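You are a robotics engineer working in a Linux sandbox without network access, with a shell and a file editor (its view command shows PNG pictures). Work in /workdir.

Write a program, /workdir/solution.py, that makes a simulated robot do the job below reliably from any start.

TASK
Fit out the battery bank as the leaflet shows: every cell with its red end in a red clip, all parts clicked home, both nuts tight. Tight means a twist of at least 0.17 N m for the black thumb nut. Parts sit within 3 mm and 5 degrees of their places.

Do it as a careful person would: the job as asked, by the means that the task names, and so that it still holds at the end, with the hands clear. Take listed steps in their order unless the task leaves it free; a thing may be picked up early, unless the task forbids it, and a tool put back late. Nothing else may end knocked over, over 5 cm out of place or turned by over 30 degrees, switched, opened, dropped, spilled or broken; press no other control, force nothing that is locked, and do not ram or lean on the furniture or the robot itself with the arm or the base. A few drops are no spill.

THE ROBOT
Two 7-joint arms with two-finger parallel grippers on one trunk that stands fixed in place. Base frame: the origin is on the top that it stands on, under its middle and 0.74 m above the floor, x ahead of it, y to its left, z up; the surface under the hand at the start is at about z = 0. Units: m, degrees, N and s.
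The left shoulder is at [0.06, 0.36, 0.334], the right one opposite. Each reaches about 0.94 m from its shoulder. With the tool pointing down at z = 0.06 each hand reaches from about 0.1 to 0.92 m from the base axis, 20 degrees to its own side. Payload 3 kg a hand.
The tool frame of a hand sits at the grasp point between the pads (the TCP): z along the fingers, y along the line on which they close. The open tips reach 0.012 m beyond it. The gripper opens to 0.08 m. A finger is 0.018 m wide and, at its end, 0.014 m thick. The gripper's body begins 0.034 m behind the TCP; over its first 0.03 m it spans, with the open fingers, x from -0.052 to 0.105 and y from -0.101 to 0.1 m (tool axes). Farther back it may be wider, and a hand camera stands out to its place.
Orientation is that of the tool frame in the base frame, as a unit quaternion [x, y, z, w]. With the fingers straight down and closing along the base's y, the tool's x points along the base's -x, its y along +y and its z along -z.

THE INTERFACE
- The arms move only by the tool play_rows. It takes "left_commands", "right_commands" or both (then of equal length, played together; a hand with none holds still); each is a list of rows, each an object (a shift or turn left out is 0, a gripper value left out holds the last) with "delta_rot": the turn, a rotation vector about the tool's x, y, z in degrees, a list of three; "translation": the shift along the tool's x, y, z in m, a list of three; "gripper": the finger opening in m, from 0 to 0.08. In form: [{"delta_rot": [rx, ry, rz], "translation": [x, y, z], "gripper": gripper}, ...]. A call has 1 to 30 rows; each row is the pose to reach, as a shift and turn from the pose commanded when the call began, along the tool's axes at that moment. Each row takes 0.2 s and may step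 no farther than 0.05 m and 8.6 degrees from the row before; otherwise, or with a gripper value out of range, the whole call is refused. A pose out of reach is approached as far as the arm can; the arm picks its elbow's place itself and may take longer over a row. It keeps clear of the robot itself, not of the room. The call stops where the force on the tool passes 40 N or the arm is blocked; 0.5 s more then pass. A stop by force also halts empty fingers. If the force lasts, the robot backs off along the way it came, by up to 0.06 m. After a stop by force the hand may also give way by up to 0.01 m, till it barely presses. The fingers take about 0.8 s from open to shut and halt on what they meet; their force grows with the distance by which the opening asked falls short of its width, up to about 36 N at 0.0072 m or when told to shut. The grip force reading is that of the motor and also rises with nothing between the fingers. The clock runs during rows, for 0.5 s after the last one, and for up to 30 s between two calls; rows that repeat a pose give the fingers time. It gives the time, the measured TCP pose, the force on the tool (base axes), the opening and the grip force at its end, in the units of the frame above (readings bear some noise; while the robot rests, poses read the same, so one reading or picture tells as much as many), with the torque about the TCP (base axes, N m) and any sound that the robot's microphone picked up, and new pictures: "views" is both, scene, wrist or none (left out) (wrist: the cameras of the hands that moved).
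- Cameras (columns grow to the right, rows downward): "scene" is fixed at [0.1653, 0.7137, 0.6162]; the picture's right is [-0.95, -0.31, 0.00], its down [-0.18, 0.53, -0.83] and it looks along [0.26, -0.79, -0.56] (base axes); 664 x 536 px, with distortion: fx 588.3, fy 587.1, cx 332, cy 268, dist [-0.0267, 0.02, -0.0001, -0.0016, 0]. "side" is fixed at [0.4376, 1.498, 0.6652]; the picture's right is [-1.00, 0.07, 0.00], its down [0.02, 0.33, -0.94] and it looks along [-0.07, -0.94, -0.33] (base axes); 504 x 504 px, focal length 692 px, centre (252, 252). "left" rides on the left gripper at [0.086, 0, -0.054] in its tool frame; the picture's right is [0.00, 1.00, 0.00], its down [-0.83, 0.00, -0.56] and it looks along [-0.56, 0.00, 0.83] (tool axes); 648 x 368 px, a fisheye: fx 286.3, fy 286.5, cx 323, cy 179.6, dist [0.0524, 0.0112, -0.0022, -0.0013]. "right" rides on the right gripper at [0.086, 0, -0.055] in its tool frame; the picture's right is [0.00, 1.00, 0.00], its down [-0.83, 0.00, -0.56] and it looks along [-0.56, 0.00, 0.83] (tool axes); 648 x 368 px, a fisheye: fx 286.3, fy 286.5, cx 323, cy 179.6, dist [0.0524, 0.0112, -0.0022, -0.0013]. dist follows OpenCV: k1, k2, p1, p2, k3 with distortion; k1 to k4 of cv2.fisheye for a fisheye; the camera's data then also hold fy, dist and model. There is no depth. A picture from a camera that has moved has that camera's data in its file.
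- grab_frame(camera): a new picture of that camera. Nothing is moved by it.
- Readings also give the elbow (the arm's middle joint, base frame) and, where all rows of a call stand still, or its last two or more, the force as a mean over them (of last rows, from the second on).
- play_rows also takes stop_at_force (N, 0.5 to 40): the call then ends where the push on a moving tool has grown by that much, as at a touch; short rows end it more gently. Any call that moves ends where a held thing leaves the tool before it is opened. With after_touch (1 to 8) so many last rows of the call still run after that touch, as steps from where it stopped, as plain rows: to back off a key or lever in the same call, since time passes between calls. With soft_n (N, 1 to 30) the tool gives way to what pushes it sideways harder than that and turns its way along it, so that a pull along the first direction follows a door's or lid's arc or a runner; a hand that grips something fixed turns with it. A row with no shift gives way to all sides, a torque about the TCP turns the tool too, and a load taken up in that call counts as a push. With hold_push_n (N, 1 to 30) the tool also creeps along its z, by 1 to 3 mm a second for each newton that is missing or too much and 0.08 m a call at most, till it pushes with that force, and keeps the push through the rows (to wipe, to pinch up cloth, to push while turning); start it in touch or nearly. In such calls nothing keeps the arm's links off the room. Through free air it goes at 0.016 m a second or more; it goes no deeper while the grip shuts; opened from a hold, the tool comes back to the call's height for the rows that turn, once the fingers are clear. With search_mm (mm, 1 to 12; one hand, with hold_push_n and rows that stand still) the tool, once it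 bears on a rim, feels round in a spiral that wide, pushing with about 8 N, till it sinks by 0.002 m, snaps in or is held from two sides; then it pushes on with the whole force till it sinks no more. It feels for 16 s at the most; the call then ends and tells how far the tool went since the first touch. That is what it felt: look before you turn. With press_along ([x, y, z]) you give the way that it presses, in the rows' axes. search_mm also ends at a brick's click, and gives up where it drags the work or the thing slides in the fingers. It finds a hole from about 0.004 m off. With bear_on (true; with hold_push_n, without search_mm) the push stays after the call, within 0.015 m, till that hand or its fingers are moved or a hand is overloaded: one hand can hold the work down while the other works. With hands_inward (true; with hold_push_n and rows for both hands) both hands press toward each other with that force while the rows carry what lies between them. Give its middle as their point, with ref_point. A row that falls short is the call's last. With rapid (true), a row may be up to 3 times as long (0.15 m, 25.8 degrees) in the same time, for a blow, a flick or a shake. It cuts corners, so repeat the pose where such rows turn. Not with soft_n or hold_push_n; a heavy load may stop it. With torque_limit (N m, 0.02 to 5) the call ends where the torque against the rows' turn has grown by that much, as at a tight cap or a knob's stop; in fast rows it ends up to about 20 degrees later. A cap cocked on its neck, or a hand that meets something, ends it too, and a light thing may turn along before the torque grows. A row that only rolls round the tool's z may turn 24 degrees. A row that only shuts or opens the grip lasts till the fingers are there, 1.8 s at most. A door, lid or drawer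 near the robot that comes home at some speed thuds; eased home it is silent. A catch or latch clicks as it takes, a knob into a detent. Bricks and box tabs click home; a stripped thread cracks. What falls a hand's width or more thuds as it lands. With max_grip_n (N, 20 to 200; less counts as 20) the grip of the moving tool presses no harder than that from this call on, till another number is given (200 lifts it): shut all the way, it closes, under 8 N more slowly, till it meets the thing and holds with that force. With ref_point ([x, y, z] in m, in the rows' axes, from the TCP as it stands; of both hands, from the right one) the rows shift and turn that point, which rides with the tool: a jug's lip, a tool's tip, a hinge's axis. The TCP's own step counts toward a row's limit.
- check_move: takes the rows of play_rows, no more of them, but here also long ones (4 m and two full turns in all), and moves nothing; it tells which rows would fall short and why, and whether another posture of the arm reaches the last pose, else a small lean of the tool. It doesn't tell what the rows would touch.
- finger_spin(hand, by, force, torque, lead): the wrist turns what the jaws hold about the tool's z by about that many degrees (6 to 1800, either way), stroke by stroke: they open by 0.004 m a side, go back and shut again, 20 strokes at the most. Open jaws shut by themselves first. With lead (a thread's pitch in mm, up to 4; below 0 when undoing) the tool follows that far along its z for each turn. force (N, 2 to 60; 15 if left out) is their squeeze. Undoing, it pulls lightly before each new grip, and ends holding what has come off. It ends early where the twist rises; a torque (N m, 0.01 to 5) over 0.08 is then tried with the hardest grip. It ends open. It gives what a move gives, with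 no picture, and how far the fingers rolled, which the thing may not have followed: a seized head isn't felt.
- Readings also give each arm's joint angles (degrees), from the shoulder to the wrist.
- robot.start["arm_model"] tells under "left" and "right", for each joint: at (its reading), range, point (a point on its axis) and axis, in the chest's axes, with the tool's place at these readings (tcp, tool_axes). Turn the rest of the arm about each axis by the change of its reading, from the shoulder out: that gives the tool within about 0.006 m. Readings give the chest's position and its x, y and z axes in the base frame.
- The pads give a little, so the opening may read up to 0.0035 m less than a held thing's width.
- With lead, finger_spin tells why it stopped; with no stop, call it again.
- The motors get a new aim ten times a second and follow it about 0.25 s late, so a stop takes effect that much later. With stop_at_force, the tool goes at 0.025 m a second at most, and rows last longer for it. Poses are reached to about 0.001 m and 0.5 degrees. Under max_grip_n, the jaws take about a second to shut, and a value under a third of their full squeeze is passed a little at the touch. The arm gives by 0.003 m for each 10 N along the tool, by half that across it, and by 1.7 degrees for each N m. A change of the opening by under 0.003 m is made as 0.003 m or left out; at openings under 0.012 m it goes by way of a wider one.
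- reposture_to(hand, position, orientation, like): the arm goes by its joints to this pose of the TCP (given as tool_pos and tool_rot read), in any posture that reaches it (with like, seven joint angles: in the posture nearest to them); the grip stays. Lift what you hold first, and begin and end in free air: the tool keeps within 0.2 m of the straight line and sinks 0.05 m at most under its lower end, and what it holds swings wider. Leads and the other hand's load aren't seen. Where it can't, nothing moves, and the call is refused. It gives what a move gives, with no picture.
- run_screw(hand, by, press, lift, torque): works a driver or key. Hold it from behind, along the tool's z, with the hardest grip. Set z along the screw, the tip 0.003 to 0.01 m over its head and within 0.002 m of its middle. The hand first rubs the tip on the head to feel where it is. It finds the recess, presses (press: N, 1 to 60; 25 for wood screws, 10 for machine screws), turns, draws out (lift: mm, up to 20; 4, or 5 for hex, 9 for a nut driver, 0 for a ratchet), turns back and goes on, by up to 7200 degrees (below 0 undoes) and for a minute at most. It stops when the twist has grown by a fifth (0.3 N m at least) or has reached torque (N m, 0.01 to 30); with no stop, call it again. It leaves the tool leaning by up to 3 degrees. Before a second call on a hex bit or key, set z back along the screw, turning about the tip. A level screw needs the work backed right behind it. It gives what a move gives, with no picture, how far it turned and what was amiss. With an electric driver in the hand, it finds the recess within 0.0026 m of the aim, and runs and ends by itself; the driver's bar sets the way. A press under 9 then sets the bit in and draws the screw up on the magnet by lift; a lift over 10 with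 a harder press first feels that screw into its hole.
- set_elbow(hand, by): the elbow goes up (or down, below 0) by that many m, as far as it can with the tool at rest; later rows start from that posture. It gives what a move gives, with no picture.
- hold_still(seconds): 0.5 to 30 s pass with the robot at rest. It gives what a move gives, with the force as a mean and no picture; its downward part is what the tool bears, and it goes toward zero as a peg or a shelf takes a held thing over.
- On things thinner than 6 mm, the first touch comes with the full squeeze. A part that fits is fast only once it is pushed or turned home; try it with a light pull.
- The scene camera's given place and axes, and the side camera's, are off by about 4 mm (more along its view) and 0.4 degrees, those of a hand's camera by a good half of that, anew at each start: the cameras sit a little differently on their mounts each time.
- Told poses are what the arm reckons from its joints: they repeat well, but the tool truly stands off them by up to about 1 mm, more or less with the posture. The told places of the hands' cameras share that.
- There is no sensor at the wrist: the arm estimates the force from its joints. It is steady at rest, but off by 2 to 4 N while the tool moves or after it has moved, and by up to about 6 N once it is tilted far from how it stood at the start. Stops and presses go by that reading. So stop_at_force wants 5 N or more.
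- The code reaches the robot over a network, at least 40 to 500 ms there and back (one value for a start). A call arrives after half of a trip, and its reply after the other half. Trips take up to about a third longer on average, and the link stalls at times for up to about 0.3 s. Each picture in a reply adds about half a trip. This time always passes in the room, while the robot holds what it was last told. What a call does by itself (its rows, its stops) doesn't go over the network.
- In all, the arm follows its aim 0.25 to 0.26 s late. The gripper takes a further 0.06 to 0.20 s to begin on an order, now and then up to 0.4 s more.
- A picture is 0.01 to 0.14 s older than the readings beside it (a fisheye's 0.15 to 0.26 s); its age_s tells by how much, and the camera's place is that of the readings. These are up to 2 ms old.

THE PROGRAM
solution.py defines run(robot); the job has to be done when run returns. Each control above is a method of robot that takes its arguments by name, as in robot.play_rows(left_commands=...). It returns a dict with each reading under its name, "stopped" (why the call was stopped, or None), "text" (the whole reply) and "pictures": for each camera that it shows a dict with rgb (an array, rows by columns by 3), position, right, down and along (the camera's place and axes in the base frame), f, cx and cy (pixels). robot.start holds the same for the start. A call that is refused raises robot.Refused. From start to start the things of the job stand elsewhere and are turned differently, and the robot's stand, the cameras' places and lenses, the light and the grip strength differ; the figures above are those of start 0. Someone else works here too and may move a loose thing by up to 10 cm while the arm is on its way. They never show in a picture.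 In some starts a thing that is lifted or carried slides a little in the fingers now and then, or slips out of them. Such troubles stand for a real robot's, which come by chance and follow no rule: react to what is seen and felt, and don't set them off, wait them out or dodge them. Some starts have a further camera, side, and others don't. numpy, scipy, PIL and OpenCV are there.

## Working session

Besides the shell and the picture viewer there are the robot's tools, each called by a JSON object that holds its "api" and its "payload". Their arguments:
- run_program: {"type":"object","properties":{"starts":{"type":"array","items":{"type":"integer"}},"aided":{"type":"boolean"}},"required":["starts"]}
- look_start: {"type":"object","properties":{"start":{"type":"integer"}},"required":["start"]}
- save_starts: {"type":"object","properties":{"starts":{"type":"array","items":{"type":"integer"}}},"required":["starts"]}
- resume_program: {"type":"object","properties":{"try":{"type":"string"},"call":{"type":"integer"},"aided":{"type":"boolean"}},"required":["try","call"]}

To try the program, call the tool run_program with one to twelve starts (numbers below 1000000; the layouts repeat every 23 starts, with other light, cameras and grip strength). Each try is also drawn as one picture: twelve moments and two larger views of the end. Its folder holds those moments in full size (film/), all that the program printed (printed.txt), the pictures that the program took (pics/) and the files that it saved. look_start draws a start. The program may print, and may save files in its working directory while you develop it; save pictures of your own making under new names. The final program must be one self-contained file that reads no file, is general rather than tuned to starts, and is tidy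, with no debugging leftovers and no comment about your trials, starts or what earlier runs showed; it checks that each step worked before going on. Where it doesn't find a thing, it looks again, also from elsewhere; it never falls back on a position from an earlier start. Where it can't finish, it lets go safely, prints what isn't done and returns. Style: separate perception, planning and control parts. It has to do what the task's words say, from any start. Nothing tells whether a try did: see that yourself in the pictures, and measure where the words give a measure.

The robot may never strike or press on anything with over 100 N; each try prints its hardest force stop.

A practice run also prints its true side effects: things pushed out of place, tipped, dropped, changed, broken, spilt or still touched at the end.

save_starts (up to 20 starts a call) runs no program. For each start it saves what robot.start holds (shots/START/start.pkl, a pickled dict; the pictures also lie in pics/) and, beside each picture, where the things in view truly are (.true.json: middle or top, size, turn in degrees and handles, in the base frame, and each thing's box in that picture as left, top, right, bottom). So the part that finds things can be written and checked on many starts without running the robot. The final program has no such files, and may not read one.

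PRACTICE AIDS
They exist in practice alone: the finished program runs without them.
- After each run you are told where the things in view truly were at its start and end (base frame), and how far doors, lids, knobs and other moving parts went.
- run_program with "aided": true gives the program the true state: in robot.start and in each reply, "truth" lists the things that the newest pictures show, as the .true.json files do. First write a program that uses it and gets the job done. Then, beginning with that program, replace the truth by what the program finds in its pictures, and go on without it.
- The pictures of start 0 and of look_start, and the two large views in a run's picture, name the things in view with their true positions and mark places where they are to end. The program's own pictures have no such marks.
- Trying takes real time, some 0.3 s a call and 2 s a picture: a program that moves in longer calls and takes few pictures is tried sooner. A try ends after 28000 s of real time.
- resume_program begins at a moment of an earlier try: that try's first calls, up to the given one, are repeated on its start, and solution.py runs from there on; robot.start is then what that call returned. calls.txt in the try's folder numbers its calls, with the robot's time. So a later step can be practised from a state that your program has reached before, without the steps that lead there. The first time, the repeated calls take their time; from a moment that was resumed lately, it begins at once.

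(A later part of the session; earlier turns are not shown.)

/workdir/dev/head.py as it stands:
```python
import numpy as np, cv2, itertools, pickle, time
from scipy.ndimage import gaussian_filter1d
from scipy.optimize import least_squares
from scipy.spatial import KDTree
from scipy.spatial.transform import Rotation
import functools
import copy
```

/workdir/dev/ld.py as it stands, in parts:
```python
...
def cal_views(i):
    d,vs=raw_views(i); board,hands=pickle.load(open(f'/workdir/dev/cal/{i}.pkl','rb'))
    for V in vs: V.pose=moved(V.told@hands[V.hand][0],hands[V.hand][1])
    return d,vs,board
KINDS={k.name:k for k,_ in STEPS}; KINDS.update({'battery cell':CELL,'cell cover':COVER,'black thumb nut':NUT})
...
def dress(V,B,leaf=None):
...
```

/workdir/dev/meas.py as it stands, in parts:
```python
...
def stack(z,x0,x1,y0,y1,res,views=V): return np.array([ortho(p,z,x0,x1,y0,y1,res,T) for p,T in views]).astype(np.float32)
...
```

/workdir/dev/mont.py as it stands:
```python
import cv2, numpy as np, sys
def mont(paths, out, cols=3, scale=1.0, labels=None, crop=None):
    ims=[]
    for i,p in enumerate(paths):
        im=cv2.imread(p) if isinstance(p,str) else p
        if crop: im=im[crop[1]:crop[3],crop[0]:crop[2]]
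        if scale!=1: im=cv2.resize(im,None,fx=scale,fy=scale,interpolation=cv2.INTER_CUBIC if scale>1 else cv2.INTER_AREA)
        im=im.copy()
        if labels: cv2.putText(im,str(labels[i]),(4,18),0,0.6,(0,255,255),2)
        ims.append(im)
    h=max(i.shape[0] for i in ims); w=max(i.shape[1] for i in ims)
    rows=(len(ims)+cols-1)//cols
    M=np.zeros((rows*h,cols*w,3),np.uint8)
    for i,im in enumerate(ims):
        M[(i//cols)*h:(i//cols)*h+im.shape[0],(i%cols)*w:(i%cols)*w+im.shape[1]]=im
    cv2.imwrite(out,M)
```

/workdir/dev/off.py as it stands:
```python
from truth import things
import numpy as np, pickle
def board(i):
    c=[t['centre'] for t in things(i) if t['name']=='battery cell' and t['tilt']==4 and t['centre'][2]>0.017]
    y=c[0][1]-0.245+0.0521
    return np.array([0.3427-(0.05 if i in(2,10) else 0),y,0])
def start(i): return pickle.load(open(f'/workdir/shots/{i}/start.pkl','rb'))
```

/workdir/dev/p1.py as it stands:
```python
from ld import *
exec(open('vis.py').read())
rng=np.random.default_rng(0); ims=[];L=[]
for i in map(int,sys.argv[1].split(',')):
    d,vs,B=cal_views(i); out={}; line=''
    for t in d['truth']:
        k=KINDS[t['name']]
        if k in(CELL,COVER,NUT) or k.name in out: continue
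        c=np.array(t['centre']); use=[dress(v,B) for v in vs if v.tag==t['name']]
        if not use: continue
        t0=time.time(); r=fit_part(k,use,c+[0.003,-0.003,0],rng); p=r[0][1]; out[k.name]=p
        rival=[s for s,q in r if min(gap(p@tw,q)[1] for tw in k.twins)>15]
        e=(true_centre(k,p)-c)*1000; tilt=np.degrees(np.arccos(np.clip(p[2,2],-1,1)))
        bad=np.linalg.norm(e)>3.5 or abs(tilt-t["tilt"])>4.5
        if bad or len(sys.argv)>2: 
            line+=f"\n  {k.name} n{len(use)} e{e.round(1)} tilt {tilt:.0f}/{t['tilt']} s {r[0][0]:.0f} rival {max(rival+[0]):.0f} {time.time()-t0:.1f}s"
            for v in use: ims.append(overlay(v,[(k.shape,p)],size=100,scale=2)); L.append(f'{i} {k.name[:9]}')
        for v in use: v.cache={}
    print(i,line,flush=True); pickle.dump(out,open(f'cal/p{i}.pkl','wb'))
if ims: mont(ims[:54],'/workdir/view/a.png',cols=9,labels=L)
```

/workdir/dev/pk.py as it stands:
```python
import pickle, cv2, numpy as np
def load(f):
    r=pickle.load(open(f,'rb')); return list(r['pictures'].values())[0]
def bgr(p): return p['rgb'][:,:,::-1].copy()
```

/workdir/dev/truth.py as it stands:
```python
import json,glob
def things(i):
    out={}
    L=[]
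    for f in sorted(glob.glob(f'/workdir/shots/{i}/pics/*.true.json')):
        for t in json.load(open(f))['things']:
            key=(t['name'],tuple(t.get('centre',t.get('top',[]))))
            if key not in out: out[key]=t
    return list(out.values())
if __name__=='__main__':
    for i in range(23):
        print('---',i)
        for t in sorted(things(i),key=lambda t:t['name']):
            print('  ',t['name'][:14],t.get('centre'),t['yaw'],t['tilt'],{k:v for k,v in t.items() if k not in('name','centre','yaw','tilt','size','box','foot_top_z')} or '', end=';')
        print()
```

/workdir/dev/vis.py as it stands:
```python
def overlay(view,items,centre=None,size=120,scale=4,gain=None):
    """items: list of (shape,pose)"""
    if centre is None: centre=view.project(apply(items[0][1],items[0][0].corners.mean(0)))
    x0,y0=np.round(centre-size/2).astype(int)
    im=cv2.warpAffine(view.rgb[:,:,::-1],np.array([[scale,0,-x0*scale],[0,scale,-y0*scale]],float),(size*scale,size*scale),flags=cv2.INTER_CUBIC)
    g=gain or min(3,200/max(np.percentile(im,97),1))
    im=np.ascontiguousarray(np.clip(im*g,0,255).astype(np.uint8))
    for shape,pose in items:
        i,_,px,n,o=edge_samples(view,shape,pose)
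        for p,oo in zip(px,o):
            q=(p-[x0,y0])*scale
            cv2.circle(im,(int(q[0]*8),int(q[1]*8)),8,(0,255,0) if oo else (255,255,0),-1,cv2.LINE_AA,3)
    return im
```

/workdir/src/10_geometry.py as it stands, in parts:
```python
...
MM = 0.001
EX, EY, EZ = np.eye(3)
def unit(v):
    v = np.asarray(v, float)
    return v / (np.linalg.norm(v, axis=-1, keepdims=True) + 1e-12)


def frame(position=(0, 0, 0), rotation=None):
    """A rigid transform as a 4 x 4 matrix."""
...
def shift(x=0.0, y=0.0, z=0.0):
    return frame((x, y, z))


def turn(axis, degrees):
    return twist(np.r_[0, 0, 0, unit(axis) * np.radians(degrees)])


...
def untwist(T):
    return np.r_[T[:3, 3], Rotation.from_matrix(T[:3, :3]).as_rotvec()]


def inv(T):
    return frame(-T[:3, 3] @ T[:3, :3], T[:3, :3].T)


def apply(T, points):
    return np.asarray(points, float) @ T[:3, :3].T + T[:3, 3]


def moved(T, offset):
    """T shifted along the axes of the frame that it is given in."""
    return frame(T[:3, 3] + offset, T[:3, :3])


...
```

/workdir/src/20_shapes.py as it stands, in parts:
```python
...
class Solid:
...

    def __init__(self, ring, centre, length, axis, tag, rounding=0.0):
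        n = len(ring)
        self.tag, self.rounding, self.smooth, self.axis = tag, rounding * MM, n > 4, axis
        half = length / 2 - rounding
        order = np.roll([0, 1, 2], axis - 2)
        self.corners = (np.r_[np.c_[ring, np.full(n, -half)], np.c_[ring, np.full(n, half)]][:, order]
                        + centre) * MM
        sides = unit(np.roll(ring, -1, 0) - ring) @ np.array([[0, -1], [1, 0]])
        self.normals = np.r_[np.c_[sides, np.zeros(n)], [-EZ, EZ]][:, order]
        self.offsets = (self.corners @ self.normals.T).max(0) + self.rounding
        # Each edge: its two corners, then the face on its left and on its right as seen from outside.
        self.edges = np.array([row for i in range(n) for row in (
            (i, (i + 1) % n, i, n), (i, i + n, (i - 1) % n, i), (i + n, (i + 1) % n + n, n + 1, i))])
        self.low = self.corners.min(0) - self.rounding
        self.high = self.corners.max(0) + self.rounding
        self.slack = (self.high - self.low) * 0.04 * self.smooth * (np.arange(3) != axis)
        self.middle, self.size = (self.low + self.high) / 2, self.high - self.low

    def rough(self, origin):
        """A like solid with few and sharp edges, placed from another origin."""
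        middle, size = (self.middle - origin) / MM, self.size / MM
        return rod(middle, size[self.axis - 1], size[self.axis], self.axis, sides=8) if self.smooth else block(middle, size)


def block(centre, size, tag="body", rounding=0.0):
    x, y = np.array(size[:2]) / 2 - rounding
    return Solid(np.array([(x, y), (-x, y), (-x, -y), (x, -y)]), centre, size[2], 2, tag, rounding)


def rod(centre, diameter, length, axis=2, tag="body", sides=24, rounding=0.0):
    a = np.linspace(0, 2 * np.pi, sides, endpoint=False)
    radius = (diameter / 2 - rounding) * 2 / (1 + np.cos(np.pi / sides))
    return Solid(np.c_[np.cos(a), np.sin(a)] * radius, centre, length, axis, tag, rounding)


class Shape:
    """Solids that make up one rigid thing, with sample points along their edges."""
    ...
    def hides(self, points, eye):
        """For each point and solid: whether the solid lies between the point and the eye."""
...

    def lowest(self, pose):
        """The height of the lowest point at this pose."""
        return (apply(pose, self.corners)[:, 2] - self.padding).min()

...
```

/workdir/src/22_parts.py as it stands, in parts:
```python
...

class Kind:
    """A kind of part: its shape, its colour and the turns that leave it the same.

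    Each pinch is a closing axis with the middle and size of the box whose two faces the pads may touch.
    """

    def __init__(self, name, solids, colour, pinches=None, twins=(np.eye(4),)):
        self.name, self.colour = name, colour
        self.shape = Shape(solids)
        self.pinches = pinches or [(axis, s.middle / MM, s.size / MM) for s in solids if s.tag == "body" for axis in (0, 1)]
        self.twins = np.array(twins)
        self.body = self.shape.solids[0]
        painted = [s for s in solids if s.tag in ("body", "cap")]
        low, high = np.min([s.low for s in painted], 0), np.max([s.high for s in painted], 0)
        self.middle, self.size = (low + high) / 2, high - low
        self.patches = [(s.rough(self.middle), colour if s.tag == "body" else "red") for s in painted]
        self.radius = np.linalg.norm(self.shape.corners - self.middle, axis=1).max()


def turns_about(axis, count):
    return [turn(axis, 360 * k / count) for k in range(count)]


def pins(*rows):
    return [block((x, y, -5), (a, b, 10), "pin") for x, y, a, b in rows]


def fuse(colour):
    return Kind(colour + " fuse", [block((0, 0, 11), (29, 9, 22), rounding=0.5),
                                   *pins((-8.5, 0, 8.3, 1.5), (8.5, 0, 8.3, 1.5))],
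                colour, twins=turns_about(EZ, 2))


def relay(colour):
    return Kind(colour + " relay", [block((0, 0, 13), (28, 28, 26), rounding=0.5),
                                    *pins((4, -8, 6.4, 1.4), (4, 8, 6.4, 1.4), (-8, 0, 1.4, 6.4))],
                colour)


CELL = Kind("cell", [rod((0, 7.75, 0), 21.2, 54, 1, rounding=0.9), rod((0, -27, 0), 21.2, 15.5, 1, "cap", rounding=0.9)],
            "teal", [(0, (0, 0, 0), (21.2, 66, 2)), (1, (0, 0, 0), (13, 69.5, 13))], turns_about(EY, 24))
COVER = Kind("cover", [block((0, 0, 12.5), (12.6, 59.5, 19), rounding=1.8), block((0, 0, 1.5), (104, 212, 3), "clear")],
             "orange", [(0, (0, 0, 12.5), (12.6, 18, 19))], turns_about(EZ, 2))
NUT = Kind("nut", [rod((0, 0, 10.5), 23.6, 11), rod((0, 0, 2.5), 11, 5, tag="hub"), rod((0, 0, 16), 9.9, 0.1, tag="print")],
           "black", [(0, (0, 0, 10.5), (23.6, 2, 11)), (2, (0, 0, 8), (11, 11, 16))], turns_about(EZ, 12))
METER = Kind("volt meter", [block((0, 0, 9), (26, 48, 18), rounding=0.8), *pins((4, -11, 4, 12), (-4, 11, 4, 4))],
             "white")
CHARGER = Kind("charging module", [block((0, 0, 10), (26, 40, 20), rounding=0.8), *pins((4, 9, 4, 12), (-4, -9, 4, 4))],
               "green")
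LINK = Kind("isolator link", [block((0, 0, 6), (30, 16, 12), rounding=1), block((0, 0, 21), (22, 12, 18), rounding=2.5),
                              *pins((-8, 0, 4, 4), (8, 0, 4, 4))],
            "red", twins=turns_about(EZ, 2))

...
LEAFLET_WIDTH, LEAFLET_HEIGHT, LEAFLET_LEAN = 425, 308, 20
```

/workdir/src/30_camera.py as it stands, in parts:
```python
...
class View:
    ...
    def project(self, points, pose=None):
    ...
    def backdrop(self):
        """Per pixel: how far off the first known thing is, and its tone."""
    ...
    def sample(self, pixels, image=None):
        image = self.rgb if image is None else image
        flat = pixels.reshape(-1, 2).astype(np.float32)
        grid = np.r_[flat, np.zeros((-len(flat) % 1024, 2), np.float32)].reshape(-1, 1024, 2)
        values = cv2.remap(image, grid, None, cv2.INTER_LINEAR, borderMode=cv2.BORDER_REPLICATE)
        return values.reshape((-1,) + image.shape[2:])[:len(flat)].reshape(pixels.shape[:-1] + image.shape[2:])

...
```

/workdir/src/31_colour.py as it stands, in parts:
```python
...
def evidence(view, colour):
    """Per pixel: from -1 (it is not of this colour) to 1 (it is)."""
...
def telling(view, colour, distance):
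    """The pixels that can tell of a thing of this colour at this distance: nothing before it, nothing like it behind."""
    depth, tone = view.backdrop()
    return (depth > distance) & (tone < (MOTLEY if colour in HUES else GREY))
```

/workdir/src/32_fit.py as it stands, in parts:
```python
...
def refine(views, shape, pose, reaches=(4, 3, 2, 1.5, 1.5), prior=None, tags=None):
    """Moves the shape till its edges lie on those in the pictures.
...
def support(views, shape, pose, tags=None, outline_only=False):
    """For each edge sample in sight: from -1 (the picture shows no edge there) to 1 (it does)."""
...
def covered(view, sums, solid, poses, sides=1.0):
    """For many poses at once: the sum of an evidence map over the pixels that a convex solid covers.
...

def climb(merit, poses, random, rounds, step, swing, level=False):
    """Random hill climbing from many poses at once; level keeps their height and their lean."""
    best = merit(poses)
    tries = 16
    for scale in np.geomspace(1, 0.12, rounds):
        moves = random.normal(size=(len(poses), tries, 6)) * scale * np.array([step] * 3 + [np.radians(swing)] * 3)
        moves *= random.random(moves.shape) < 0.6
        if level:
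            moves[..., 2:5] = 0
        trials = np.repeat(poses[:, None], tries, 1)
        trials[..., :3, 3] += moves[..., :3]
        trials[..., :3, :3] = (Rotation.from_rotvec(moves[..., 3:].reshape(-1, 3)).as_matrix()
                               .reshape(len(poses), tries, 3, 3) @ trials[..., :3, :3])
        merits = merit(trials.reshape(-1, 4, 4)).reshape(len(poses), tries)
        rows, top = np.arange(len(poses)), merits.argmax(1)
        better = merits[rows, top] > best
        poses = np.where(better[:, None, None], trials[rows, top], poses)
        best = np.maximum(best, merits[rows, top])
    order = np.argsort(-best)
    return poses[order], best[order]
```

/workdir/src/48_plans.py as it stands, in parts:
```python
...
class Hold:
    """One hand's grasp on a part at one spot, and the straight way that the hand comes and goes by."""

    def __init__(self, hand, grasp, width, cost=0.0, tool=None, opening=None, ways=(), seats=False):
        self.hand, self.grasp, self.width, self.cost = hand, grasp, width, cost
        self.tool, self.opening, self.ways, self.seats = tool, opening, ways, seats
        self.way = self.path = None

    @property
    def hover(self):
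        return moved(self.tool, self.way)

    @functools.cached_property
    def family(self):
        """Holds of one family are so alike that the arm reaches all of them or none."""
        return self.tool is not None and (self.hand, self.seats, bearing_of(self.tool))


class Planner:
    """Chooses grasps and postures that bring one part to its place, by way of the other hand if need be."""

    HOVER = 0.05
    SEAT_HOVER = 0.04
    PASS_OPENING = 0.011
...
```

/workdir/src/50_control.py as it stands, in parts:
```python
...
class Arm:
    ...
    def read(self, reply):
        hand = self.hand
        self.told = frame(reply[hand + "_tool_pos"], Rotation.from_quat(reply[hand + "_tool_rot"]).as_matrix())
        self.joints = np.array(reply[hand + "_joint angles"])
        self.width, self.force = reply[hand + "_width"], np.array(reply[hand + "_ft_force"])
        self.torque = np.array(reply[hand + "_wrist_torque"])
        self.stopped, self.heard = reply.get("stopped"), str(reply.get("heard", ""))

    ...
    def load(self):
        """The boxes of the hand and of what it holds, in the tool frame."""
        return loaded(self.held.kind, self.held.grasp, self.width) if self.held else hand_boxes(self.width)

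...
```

View /workdir/view/a.png

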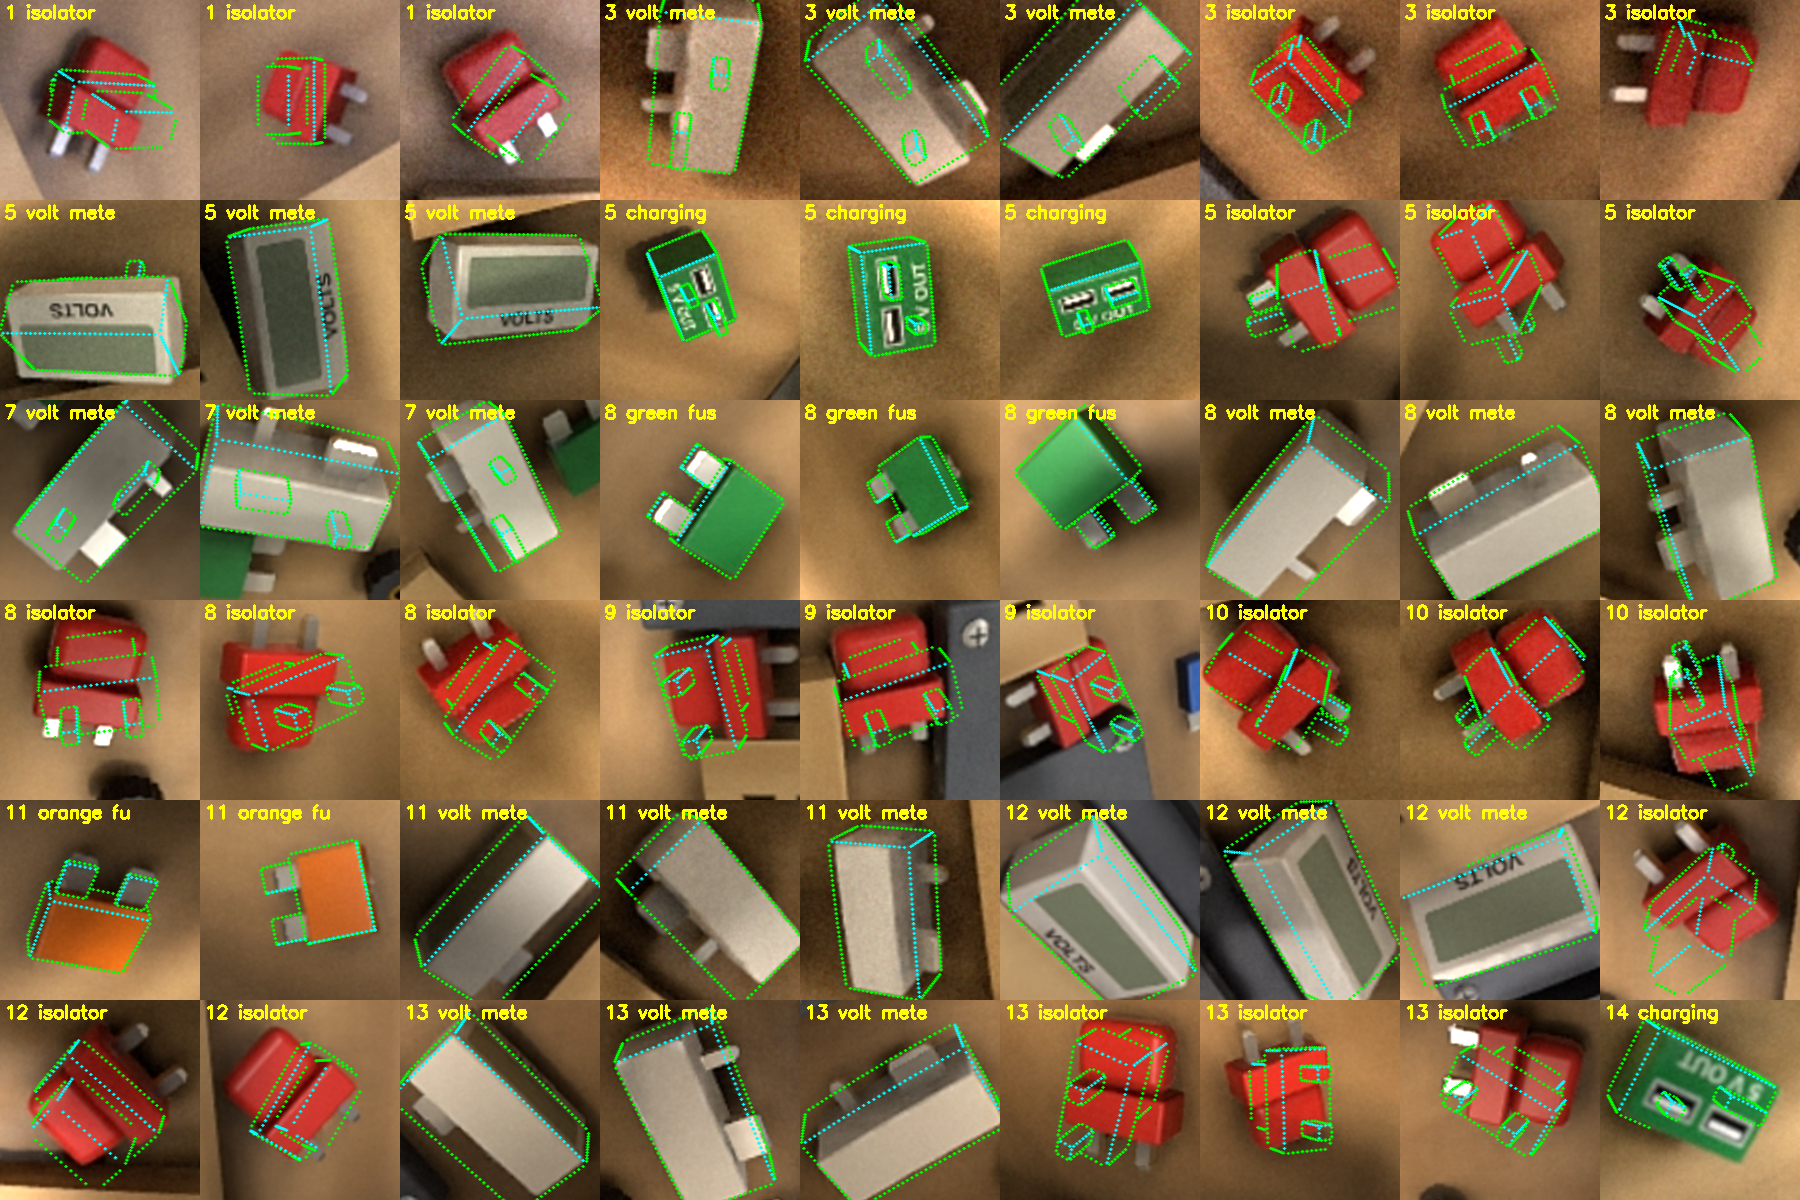

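```bash
cd /workdir; python - <<'E'
s=open('src/20_shapes.py').read()
a=s.index('    def rough(self'); b=s.index('def block(')
s=s[:a]+'''    def skin(self, spacing):
        """Points spread over the surface: rows of point, normal and area (mm2)."""
        rows = []
        for face, normal in enumerate(self.normals):
            edges = self.edges[(self.edges[:, 2:] == face).any(1)]
            corners = self.corners[np.unique(edges[:, :2])]
            across = unit(self.corners[edges[0, 1]] - self.corners[edges[0, 0]])
            axes = np.array([across, np.cross(normal, across)])
            size = np.ptp(corners @ axes.T, axis=0) + 2 * self.rounding * (not self.smooth)
            counts = np.maximum(np.round(size / spacing), 1)
            grid = np.stack(np.meshgrid(*[(np.arange(n) + 0.5) / n - 0.5 for n in counts]), -1).reshape(-1, 2)
            points = corners.mean(0) + normal * self.rounding + grid * size @ axes
            points = points[(points @ self.normals.T - self.offsets).max(1) < 1e-5]
            rows += [np.r_[point, normal, np.prod(size / counts) / MM ** 2] for point in points]
        return np.array(rows)


'''+s[b:]
s=s.replace('''    def lowest(self, pose):''','''    @functools.cached_property
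    def skin(self):
        """Points over the outer surface: point, normal, area and the number of their solid."""
        rows = [np.c_[skin, np.full(len(skin), index)] for index, s in enumerate(self.solids)
                for skin in [s.skin((2.5 if s.size.min() > 8 * MM else 1.6) * MM)]]
        rows = np.concatenate(rows)
        inside = np.maximum.reduceat((rows[:, :3] + 1e-5 * rows[:, 3:6]) @ self.normals.T - self.offsets, self.first, 1) < 0
        rows = rows[~inside.any(1)]
        return rows[:, :3], rows[:, 3:6], rows[:, 6], rows[:, 7].astype(int)

    def lowest(self, pose):''')
s=s.replace('def __init__(self, ring, centre, length, axis, tag, rounding=0.0):','def __init__(self, ring, centre, length, axis, tag, rounding=0.0, colour=None):')
s=s.replace('self.tag, self.rounding, self.smooth, self.axis = tag, rounding * MM, n > 4, axis','self.tag, self.rounding, self.smooth, self.colour = tag, rounding * MM, n > 4, colour')
s=s.replace('def block(centre, size, tag="body", rounding=0.0):','def block(centre, size, tag="body", rounding=0.0, colour=None):').replace('centre, size[2], 2, tag, rounding)','centre, size[2], 2, tag, rounding, colour)')
s=s.replace('sides=24, rounding=0.0):','sides=24, rounding=0.0, colour=None):').replace('centre, length, axis, tag, rounding)\n','centre, length, axis, tag, rounding, colour)\n')
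open('src/20_shapes.py','w').write(s)
s=open('src/22_parts.py').read()
a=s.index('class Kind'); b=s.index('def turns_about')
s=s[:a]+'''class Kind:
    """A kind of part: its shape, its colour and the turns that leave it the same.

    Each pinch is a closing axis with the middle and size of the box whose two faces the pads may touch.
    The sketch is a few plain solids about the part's middle that stand for it in a first search.
    """

    def __init__(self, name, solids, colour, pinches=None, twins=(np.eye(4),), sketch=None):
        self.name, self.colour, self.twins = name, colour, np.array(twins)
        self.shape = Shape(solids)
        bodies = [s for s in solids if s.tag == "body"]
        self.pinches = pinches or [(axis, s.middle / MM, s.size / MM) for s in bodies for axis in (0, 1)]
        self.middle = (np.min([s.low for s in bodies], 0) + np.max([s.high for s in bodies], 0)) / 2
        self.sketch = sketch or [block((0, 0, 0), bodies[0].size / MM)]
        self.size = np.ptp(np.concatenate([s.corners for s in self.sketch]), axis=0)
        self.radius = np.linalg.norm(self.shape.corners - self.middle, axis=1).max()


'''+s[b:]
s=s.replace('(a, b, 10), "pin") for','(a, b, 10), "pin", colour="metal") for')
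s=s.replace('''rod((0, -27, 0), 21.2, 15.5, 1, "cap", rounding=0.9)],
            "teal", [(0, (0, 0, 0), (21.2, 66, 2)), (1, (0, 0, 0), (13, 69.5, 13))], turns_about(EY, 24))''','''rod((0, -27, 0), 21.2, 15.5, 1, rounding=0.9, colour="red")],
            "teal", [(0, (0, 0, 0), (21.2, 66, 2)), (1, (0, 0, 0), (13, 69.5, 13))], turns_about(EY, 24),
            [rod((0, 7.75, 0), 21.2, 54, 1, sides=8), rod((0, -27, 0), 21.2, 15.5, 1, sides=8, colour="red")])''')
s=s.replace('''rod((0, 0, 16), 9.9, 0.1, tag="print")],
           "black", [(0, (0, 0, 10.5), (23.6, 2, 11)), (2, (0, 0, 8), (11, 11, 16))], turns_about(EZ, 12))''','''rod((0, 0, 16), 9.9, 0.1, tag="print")],
           "black", [(0, (0, 0, 10.5), (23.6, 2, 11)), (2, (0, 0, 8), (11, 11, 16))], turns_about(EZ, 12),
           [rod((0, 0, 0), 23.6, 11, sides=8)])''')
s=s.replace('''"red", twins=turns_about(EZ, 2))''','''"red", twins=turns_about(EZ, 2), sketch=[block((0, 0, 0), (27.5, 14, 29))])''')
open('src/22_parts.py','w').write(s)
E
cat > src/36_poses.py <<'E'


# ======================================================================================
# Perception: how a part lies
# ======================================================================================

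CUBE_TURNS = np.array([frame(rotation=R) for R in Rotation.create_group("O").as_matrix()])
# How far the colours that the shade takes away can be trusted on upright faces.
SIDES = {"white": 0.25, "black": 0.6, "metal": 0.3}


def sketch_merit(kind, views, spot):
    """A function of many frames at the part's middle: the area (mm2) of its colours that it covers, less that of others."""
    layers = []
    for view, solid in itertools.product(views, kind.sketch):
        distance, colour = np.linalg.norm(view.eye - spot), solid.colour or kind.colour
        image = evidence(view, colour) * telling(view, colour, distance - 0.008)
        scale = np.float32((distance / view.focal[0] / MM) ** 2 / len(views))
        layers.append((view, np.cumsum(image, 1) * scale, solid, SIDES.get(colour, 1.0)))
    return lambda frames: sum(covered(view, sums, solid, frames, sides) for view, sums, solid, sides in layers)


def colour_fit(view, kind, pose):
    """The area (mm2) of the part that this view shows in the right colours less that in others, and the area in sight."""
    points, normals, areas, owners = kind.shape.skin
    eye = apply(inv(pose), view.eye)
    facing = (unit(eye - points) * normals).sum(1)
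    chosen = np.flatnonzero(facing > 0.1)
    chosen = chosen[~kind.shape.hides(points[chosen] + normals[chosen] * 2e-5, eye).any(1)]
    pixels = view.project(apply(pose, points[chosen]))
    depth, tone = view.backdrop()
    column, row = np.clip(pixels, 0, [view.width - 1, view.height - 1]).round().astype(int).T
    free = view.inside(pixels) & (depth[row, column] > np.linalg.norm(points[chosen] - eye, axis=1) - 0.004)
    weights, upward = (areas * facing)[chosen] * free, normals[chosen] @ pose[2, :3]
    total = 0.0
    for index, solid in enumerate(kind.shape.solids):
        own, colour = owners[chosen] == index, solid.colour or kind.colour
        if own.any() and solid.tag != "clear":
            trust = np.clip(SIDES.get(colour, 1) + 1.5 * upward[own], SIDES.get(colour, 1), 1)
            votes = view.sample(pixels[own], evidence(view, colour))
            alike = tone[row[own], column[own]] >= (MOTLEY if colour in HUES else GREY)
            total += weights[own] @ np.where(votes > 0, votes * ~alike, votes * trust)
    return total, weights.sum()


def likelihood(kind, views, pose):
    """How well a pose explains the pictures, in mm2 of colour or their worth in edges."""
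    return (sum(colour_fit(view, kind, pose)[0] for view in views) + 3 * support(views, kind.shape, pose).sum()) / len(views)


def lookalikes(kind, pose):
    """The poses at which the part's body fills the same room, one for each way that its pins and print may lie."""
    found = []
    for T in CUBE_TURNS:
        T = frame(kind.middle) @ T @ frame(-kind.middle)
        if (np.abs(np.abs(T[:3, :3]) @ kind.size - kind.size).max() < 0.003
                and not any(np.abs(other @ kind.twins - T).max((1, 2)).min() < 1e-6 for other in found)):
            found.append(T)
    return pose @ np.array(found)


def turned_apart(kind, a, b):
    """The degrees between two poses of a part, less any turn that leaves it the same."""
    traces = np.einsum("nij,ij->n", (a @ kind.twins)[:, :3, :3], b[:3, :3])
    return np.degrees(np.arccos(np.clip((traces.max() - 1) / 2, -1, 1)))


def on_bench(kind, pose):
    """A prior for refine: a part that comes near the bench rests on it."""
    grounded = kind.shape.lowest(pose) < 0.003
    return lambda other: np.array([kind.shape.lowest(other) / 0.0005 * grounded])


def rough_poses(kind, views, spot, random, count):
    """Where the part's body may be near a spot: the best pose with each of its axes upright, and leaning ones."""
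    merit = sketch_merit(kind, views, spot)
    corners = np.concatenate([solid.corners for solid in kind.sketch])

    def plausible(frames):
        lowest = (frames[:, 2, :3] @ corners.T).min(1) + frames[:, 2, 3]
        return merit(frames) - 6e4 * np.maximum(-lowest, 0) - 2e3 * np.maximum(lowest - 0.011, 0)

    poses = []
    for axis in range(4):
        frames = np.array([turn(EZ, yaw) for yaw in random.uniform(0, 360, count)])
        if axis < 3:
            frames = frames @ random.choice(CUBE_TURNS[np.abs(CUBE_TURNS[:, 2, axis]) > 0.5], count)
        else:
            frames[:, :3, :3] = Rotation.random(count, random).as_matrix()
        frames[:, :2, 3] = spot[:2] + random.normal(size=(count, 2)) * 0.005
        frames[:, 2, 3] = random.choice([0, 0, 0.01, 0.017], count) - (frames[:, 2, :3] @ corners.T).min(1)
        frames = frames[np.argsort(-plausible(frames))[:count // 25]]
        frames, merits = climb(plausible, frames, random, 12, 0.004, 18, EZ if axis < 3 else None)
        poses.append((merits[0], frames[0]))
        if axis == 3:
            frames, merits = climb(plausible, np.array([pose for _, pose in poses]), random, 14, 0.002, 12)
            poses += [(merits[0], frames[0]), (merits[1], frames[1])]
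    best = max(value for value, _ in poses)
    return [pose @ frame(-kind.middle) for value, pose in poses if value > best - 0.35 * abs(best)]


def fit_part(kind, views, spot, random, thorough=True):
    """Poses of a part that lies near a spot, with their likelihoods, best first."""
    def ranked(poses):
        heights = np.array([kind.shape.lowest(pose) / MM for pose in poses])
        values = ([likelihood(kind, views, pose) for pose in poses]
                  - 40 * np.maximum(-1.5 - heights, 0) - 12 * np.clip(heights - 2, 0, 5))
        return [(values[k], poses[k]) for k in np.argsort(-values)]

    bodies = []
    for pose in rough_poses(kind, views, spot, random, 150 if thorough else 50):
        if thorough and kind is not LINK:
            pose = refine(views, kind.shape, pose, (4, 3, 2), tags=["body"])[0]
        if all(turned_apart(kind, other, pose) > 7 for body in bodies for other in body):
            bodies.append(lookalikes(kind, pose))
    poses = np.concatenate(bodies)
    found = ranked(poses[[kind.shape.lowest(pose) > -0.006 for pose in poses]])
    if thorough:
        found = ranked([refine(views, kind.shape, pose, (4, 3, 2, 1.5, 1.5), on_bench(kind, pose))[0] for _, pose in found[:7]])
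    return found
E
python - <<'E'
s=open('/workdir/src/32_fit.py').read()
s=s.replace('''def climb(merit, poses, random, rounds, step, swing, level=False):
    """Random hill climbing from many poses at once; level keeps their height and their lean."""''','''def climb(merit, poses, random, rounds, step, swing, axis=None):
    """Random hill climbing from many poses at once; given an axis, they turn about it alone."""''')
s=s.replace('''        if level:
            moves[..., 2:5] = 0
''','''        if axis is not None:
            moves[..., 3:] = moves[..., 3:4] * axis
''')
open('/workdir/src/32_fit.py','w').write(s)
E
cd dev; sed -i 's/if min(gap(p@tw,q)\[1\] for tw in k.twins)>15/if turned_apart(k,p,q)>15/' p1.py; cat > pall.sh <<'E'
(python p1.py 0,1,2,3,4,5,6,7,8,9,10,11 > /tmp/a.txt; cp ../view/a.png ../view/b.png) & sleep 8; python p1.py 12,13,14,15,16,17,18,19,20,21,22 > /tmp/b.txt; wait; cat /tmp/a.txt /tmp/b.txt | tr -d '\n' | sed 's/s\([0-9]\)/s\n\1/g'
E
sed -i "s#'/workdir/view/a.png',cols=9#f'/workdir/view/p{sys.argv[1][:1]}.png',cols=9#" p1.py; export OMP_NUM_THREADS=1 OPENBLAS_NUM_THREADS=1; time bash pall.sh
```

```text
0 1 2 3 4 5   charging module n3 e[0.8 0.8 9.3] tilt 178/0 s 1128 rival 1124 1.0s
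6 7 8   green fuse n3 e[-1.9 -2.1  2.2] tilt 85/90 s 857 rival 419 0.6s
9 10   volt meter n3 e[-2.2 -0.6  1.3] tilt 6/0 s 1357 rival 1357 0.9s
11 12 13 14 15   charging module n3 e[ 0.2  0.5 10.8] tilt 177/3 s 958 rival 913 1.0s
16 17 18 19 20 21 22 
real	1m29.555s
user	2m45.590s
sys	0m3.770s
```

```bash
cd /workdir/dev; cat > p2.py <<'E'
from ld import *
ims={n:[] for n in('black relay','purple relay','volt meter','charging module')}
for i in range(23):
    d,vs,B=cal_views(i); P=pickle.load(open(f'cal/p{i}.pkl','rb'))
    for n in ims:
        if n not in P: continue
        p=P[n]; k=KINDS[n]; top=k.shape.solids[0].high[2]
        if abs(p[2,2])>0.85: continue
        V=max([v for v in vs if v.tag==n],key=lambda v:unit(v.eye-p[:3,3])@p[:3,2]); c=unit(V.eye-p[:3,3])@p[:3,2]
        if c<0.3: continue
        x,y=np.meshgrid(np.arange(-17,17,0.2),np.arange(26,-26,-0.2))
        im=V.sample(V.project(apply(p,np.stack([x*MM,y*MM,0*x+top],-1))))[...,::-1]
        ims[n].append((c,i,np.clip(im*200/np.percentile(im,98),0,255).astype(np.uint8)))
out=[];L=[]
for n,l in ims.items():
    l=sorted(l,key=lambda t:-t[0])[:8]; l+=[(0,-1,l[0][2]*0)]*(8-len(l))
    out+=[x[2] for x in l]; L+=[x[1] for x in l]
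mont(out,'../view/a.png',cols=8,labels=L)
E
python p2.py
```

```text
(no output)
```

View /workdir/view/a.png

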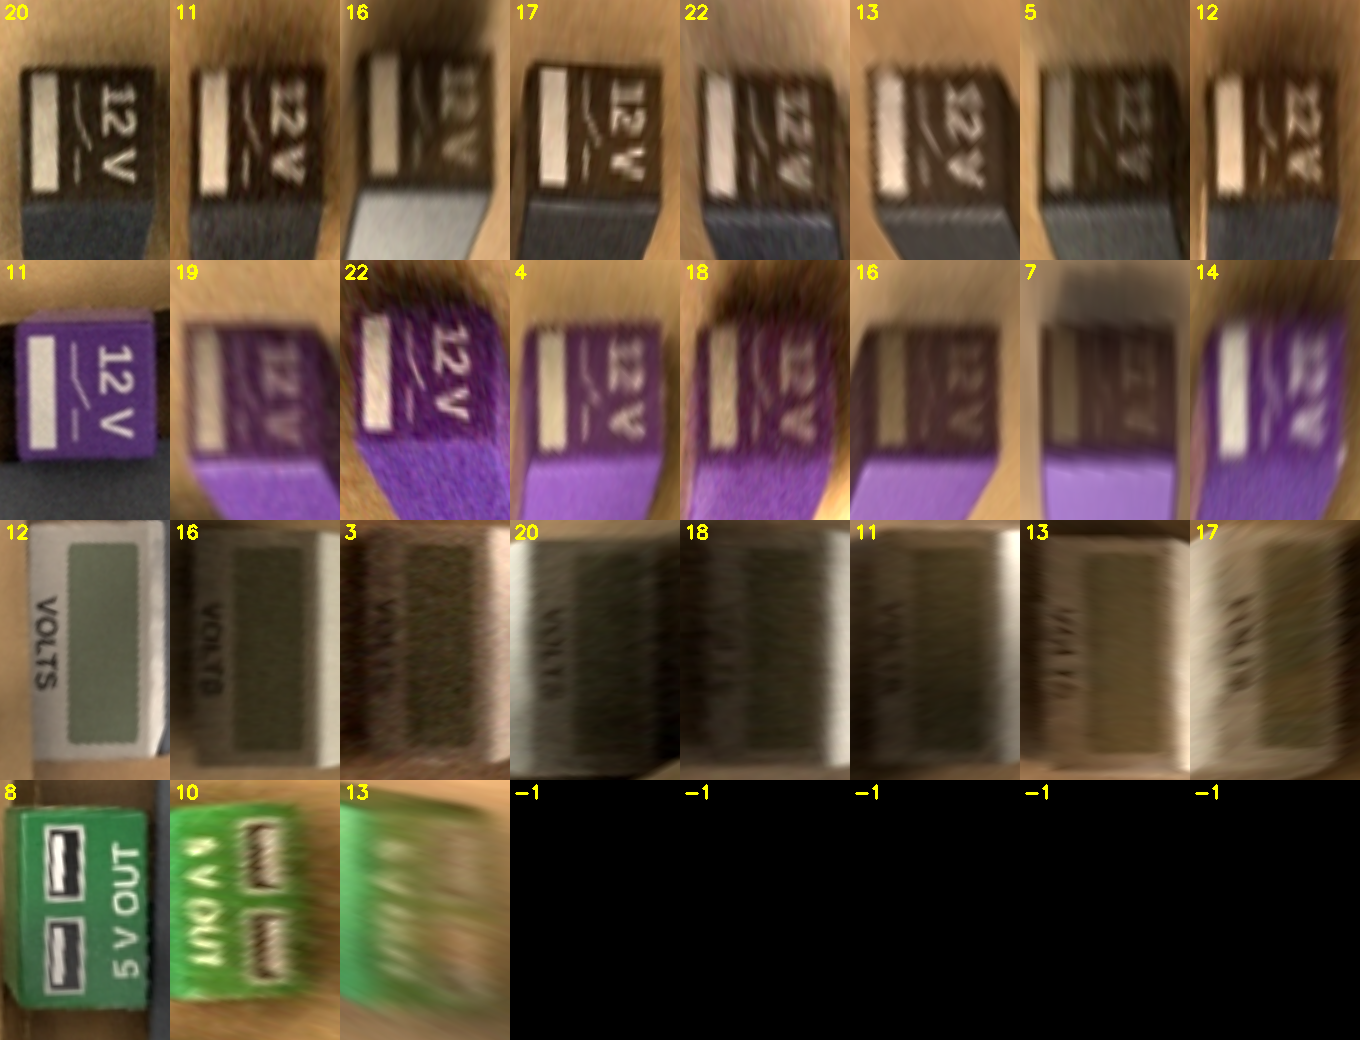

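```bash
cd /workdir; python - <<'E'
s=open('src/22_parts.py').read()
s=s.replace('''def fuse(colour):''','''def prints(height, *rows, colour="other"):
    return [block((x, y, height), (a, b, 0.1), "print", colour=colour) for x, y, a, b in rows]


def fuse(colour):''')
s=s.replace('''(-8, 0, 1.4, 6.4))],''','''(-8, 0, 1.4, 6.4)),
                                    *prints(26, (-8.5, 0, 5.3, 23))],''')
s=s.replace('''*pins((4, -11, 4, 12), (-4, 11, 4, 4))],
             "white")''','''*pins((4, -11, 4, 12), (-4, 11, 4, 4)),
                            *prints(18, (2.9, 0, 14.2, 40.4), colour="white")], "white")''')
s=s.replace('''*pins((4, 9, 4, 12), (-4, -9, 4, 4))],
               "green")''','''*pins((4, 9, 4, 12), (-4, -9, 4, 4)),
                                   *prints(20, (3.9, -9.3, 7.8, 14.8), (3.9, 9.3, 7.8, 14.8))], "green")''')
s=s.replace('9.9, 0.1, tag="print")','9.9, 0.1, tag="print", colour="other")')
open('src/22_parts.py','w').write(s)
s=open('src/36_poses.py').read()
s=s.replace('''            votes = view.sample(pixels[own], evidence(view, colour))
''','''            votes = (-view.sample(pixels[own], evidence(view, kind.colour)) if colour == "other"
                     else view.sample(pixels[own], evidence(view, colour)))
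''').replace('''(MOTLEY if colour in HUES else GREY)
            total''','''(GREY if colour in SIDES else MOTLEY)
            total''')
open('src/36_poses.py','w').write(s)
s=open('src/34_board.py').read()
s+='''

def find_leaflet(views, board, random):
    """The frame of the leaflet behind the board: the wood ends at its foot and at its two sides."""
    half, lean = LEAFLET_WIDTH / 2 * MM, turn(EY, LEAFLET_LEAN)
    along, up = np.linspace(-0.9, 0.9, 15) * half, np.linspace(0.01, 0.1, 6)
    edge = np.array([(0, y, 0) for y in along] + [(0, side * half, z) for side in (-1, 1) for z in up])
    inward = np.array([EZ] * len(along) + [-side * EY for side in (-1, 1) for _ in up])
    outward = np.array([-lean[0, :3]] * len(along) + list(-inward[len(along):]))
    images = [evidence(view, "wood") * telling(view, "wood", 1.5 * view.eye[2]) for view in views]

    def merit(poses):
        total = np.zeros(len(poses))
        for reach in (0.003, 0.009, 0.02):
            points = apply(lean, np.r_[edge + outward * reach, edge + inward * reach])
            points = points @ poses[:, :3, :3].swapaxes(1, 2) + poses[:, None, :3, 3] * [1, 1, 0]
            for view, image in zip(views, images):
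                pixels = view.project(points)
                outer, inner = np.split(view.sample(pixels, image) * view.inside(pixels), 2, 1)
                total += (np.maximum(outer, 0) * np.maximum(-inner, 0)).sum(1)
        return total

    poses = np.array([board @ shift(x, y) @ turn(EZ, yaw) for x in np.arange(0.2, 0.33, 0.01)
                      for y in np.arange(-0.2, 0.1, 0.03) for yaw in (-8, -4, 0, 4, 8)])
    poses, merits = climb(merit, poses[np.argsort(-merit(poses))[:6]], random, 14, 0.012, 2, EZ)
    return moved(poses[0], -EZ * poses[0, 2, 3]) if merits[0] > 40 else None
'''
open('src/34_board.py','w').write(s)
E
cd dev; cat > l1.py <<'E'
from ld import *
ims=[]
for i in range(23):
    d,vs,B=cal_views(i); t=time.time()
    use=[dress(v,B) for v in vs if v.tag in('high','calib','survey')]
    r=[find_leaflet(u,B,np.random.default_rng(0)) for u in (use[:10],use)]
    print(i,*[None if L is None else (untwist(inv(B)@L)[[0,1,5]]*[1000,1000,57.3]).round(1) for L in r],'%.1f'%(time.time()-t),end=' | ')
    L=r[1]; pickle.dump(L,open(f'cal/l{i}.pkl','wb'))
    if i%4==0:
        V=[v for v in use if v.tag=='survey'][3]; im=V.rgb[:,:,::-1].astype(np.uint8).copy(); h=LEAFLET_WIDTH/2*MM
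        for a,b in (((0,-h,0),(0,h,0)),((0,-h,0),(0,-h,0.308)),((0,h,0),(0,h,0.308)),((0,-h,0.308),(0,h,0.308))):
            for p in V.project(apply(L@turn(EY,20),np.linspace(a,b,40))): cv2.circle(im,(int(p[0]),int(p[1])),1,(0,255,0),-1)
        ims.append(im)
mont(ims,'../view/a.png',cols=3,scale=0.8)
E
export OMP_NUM_THREADS=1 OPENBLAS_NUM_THREADS=1; python l1.py; bash pall.sh
```

```text
0 [255.5 -42.    1. ] [253.7 -42.2   0.8] 2.6 | 1 [248.4 -52.4   0.1] [248.1 -52.7   0.1] 2.5 | 2 [256.  -32.9  -1.5] [256.  -32.6  -1.2] 2.4 | 3 [249.7 -48.9  -0.1] [248.4 -49.5  -0.4] 2.4 | 4 [253.4 -79.8   1.3] [253.  -80.2   1.1] 2.2 | 5 [259.9  -2.1   0.2] [257.    1.7   0.3] 2.2 | 6 [238.  -52.8   0. ] [237.  -55.3   0.1] 2.2 | 7 [249.3 -52.4   0. ] [248.7 -52.8   0.2] 2.4 | 8 [240.7  15.5  -3.6] [241.   17.6  -3.4] 2.3 | 9 [253.7 -16.1  -1.2] [253.  -16.9  -1.8] 2.4 | 10 [254.8 -44.8  -1.4] [254.4 -38.2  -1.9] 2.4 | 11 [261.5 -58.6   0. ] [259.7 -58.   -0.4] 2.4 | 12 [252.6 -50.5   1.3] [251.9 -51.5   1.5] 2.4 | 13 [258.7 -64.6  -1. ] [257.2 -68.8   0. ] 2.4 | 14 [248.4 -28.4  -2.2] [248.9 -26.6  -2.6] 2.4 | 15 [241.5 -14.5   1.9] [240.2 -12.5   2. ] 2.4 | 16 [250.1 -49.8  -0.4] [249.8 -53.9   0.1] 2.4 | 17 [243.  -41.7  -1.1] [242.6 -42.1  -0.7] 2.4 | 18 [ 253.2 -110.5    1.3] [ 251.5 -111.3    1.2] 2.3 | 19 [252.2 -20.4  -2.7] [251.7 -24.5  -1.8] 2.4 | 20 [240.8 -56.5  -0.6] [240.  -55.7  -0.8] 2.3 | 21 [252.5 -35.   -2.5] [252.1 -33.8  -2.6] 2.4 | 22 [259.7 -70.   -1.6] [259.4 -71.9  -1.4] 2.3 | 0 1 2 3 4 5 6 7 8   green fuse n3 e[-1.9 -2.1  2.2] tilt 85/90 s 857 rival 419 0.7s
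9 10 11 12 13 14 15 16 17 18 19 20 21 22 
```

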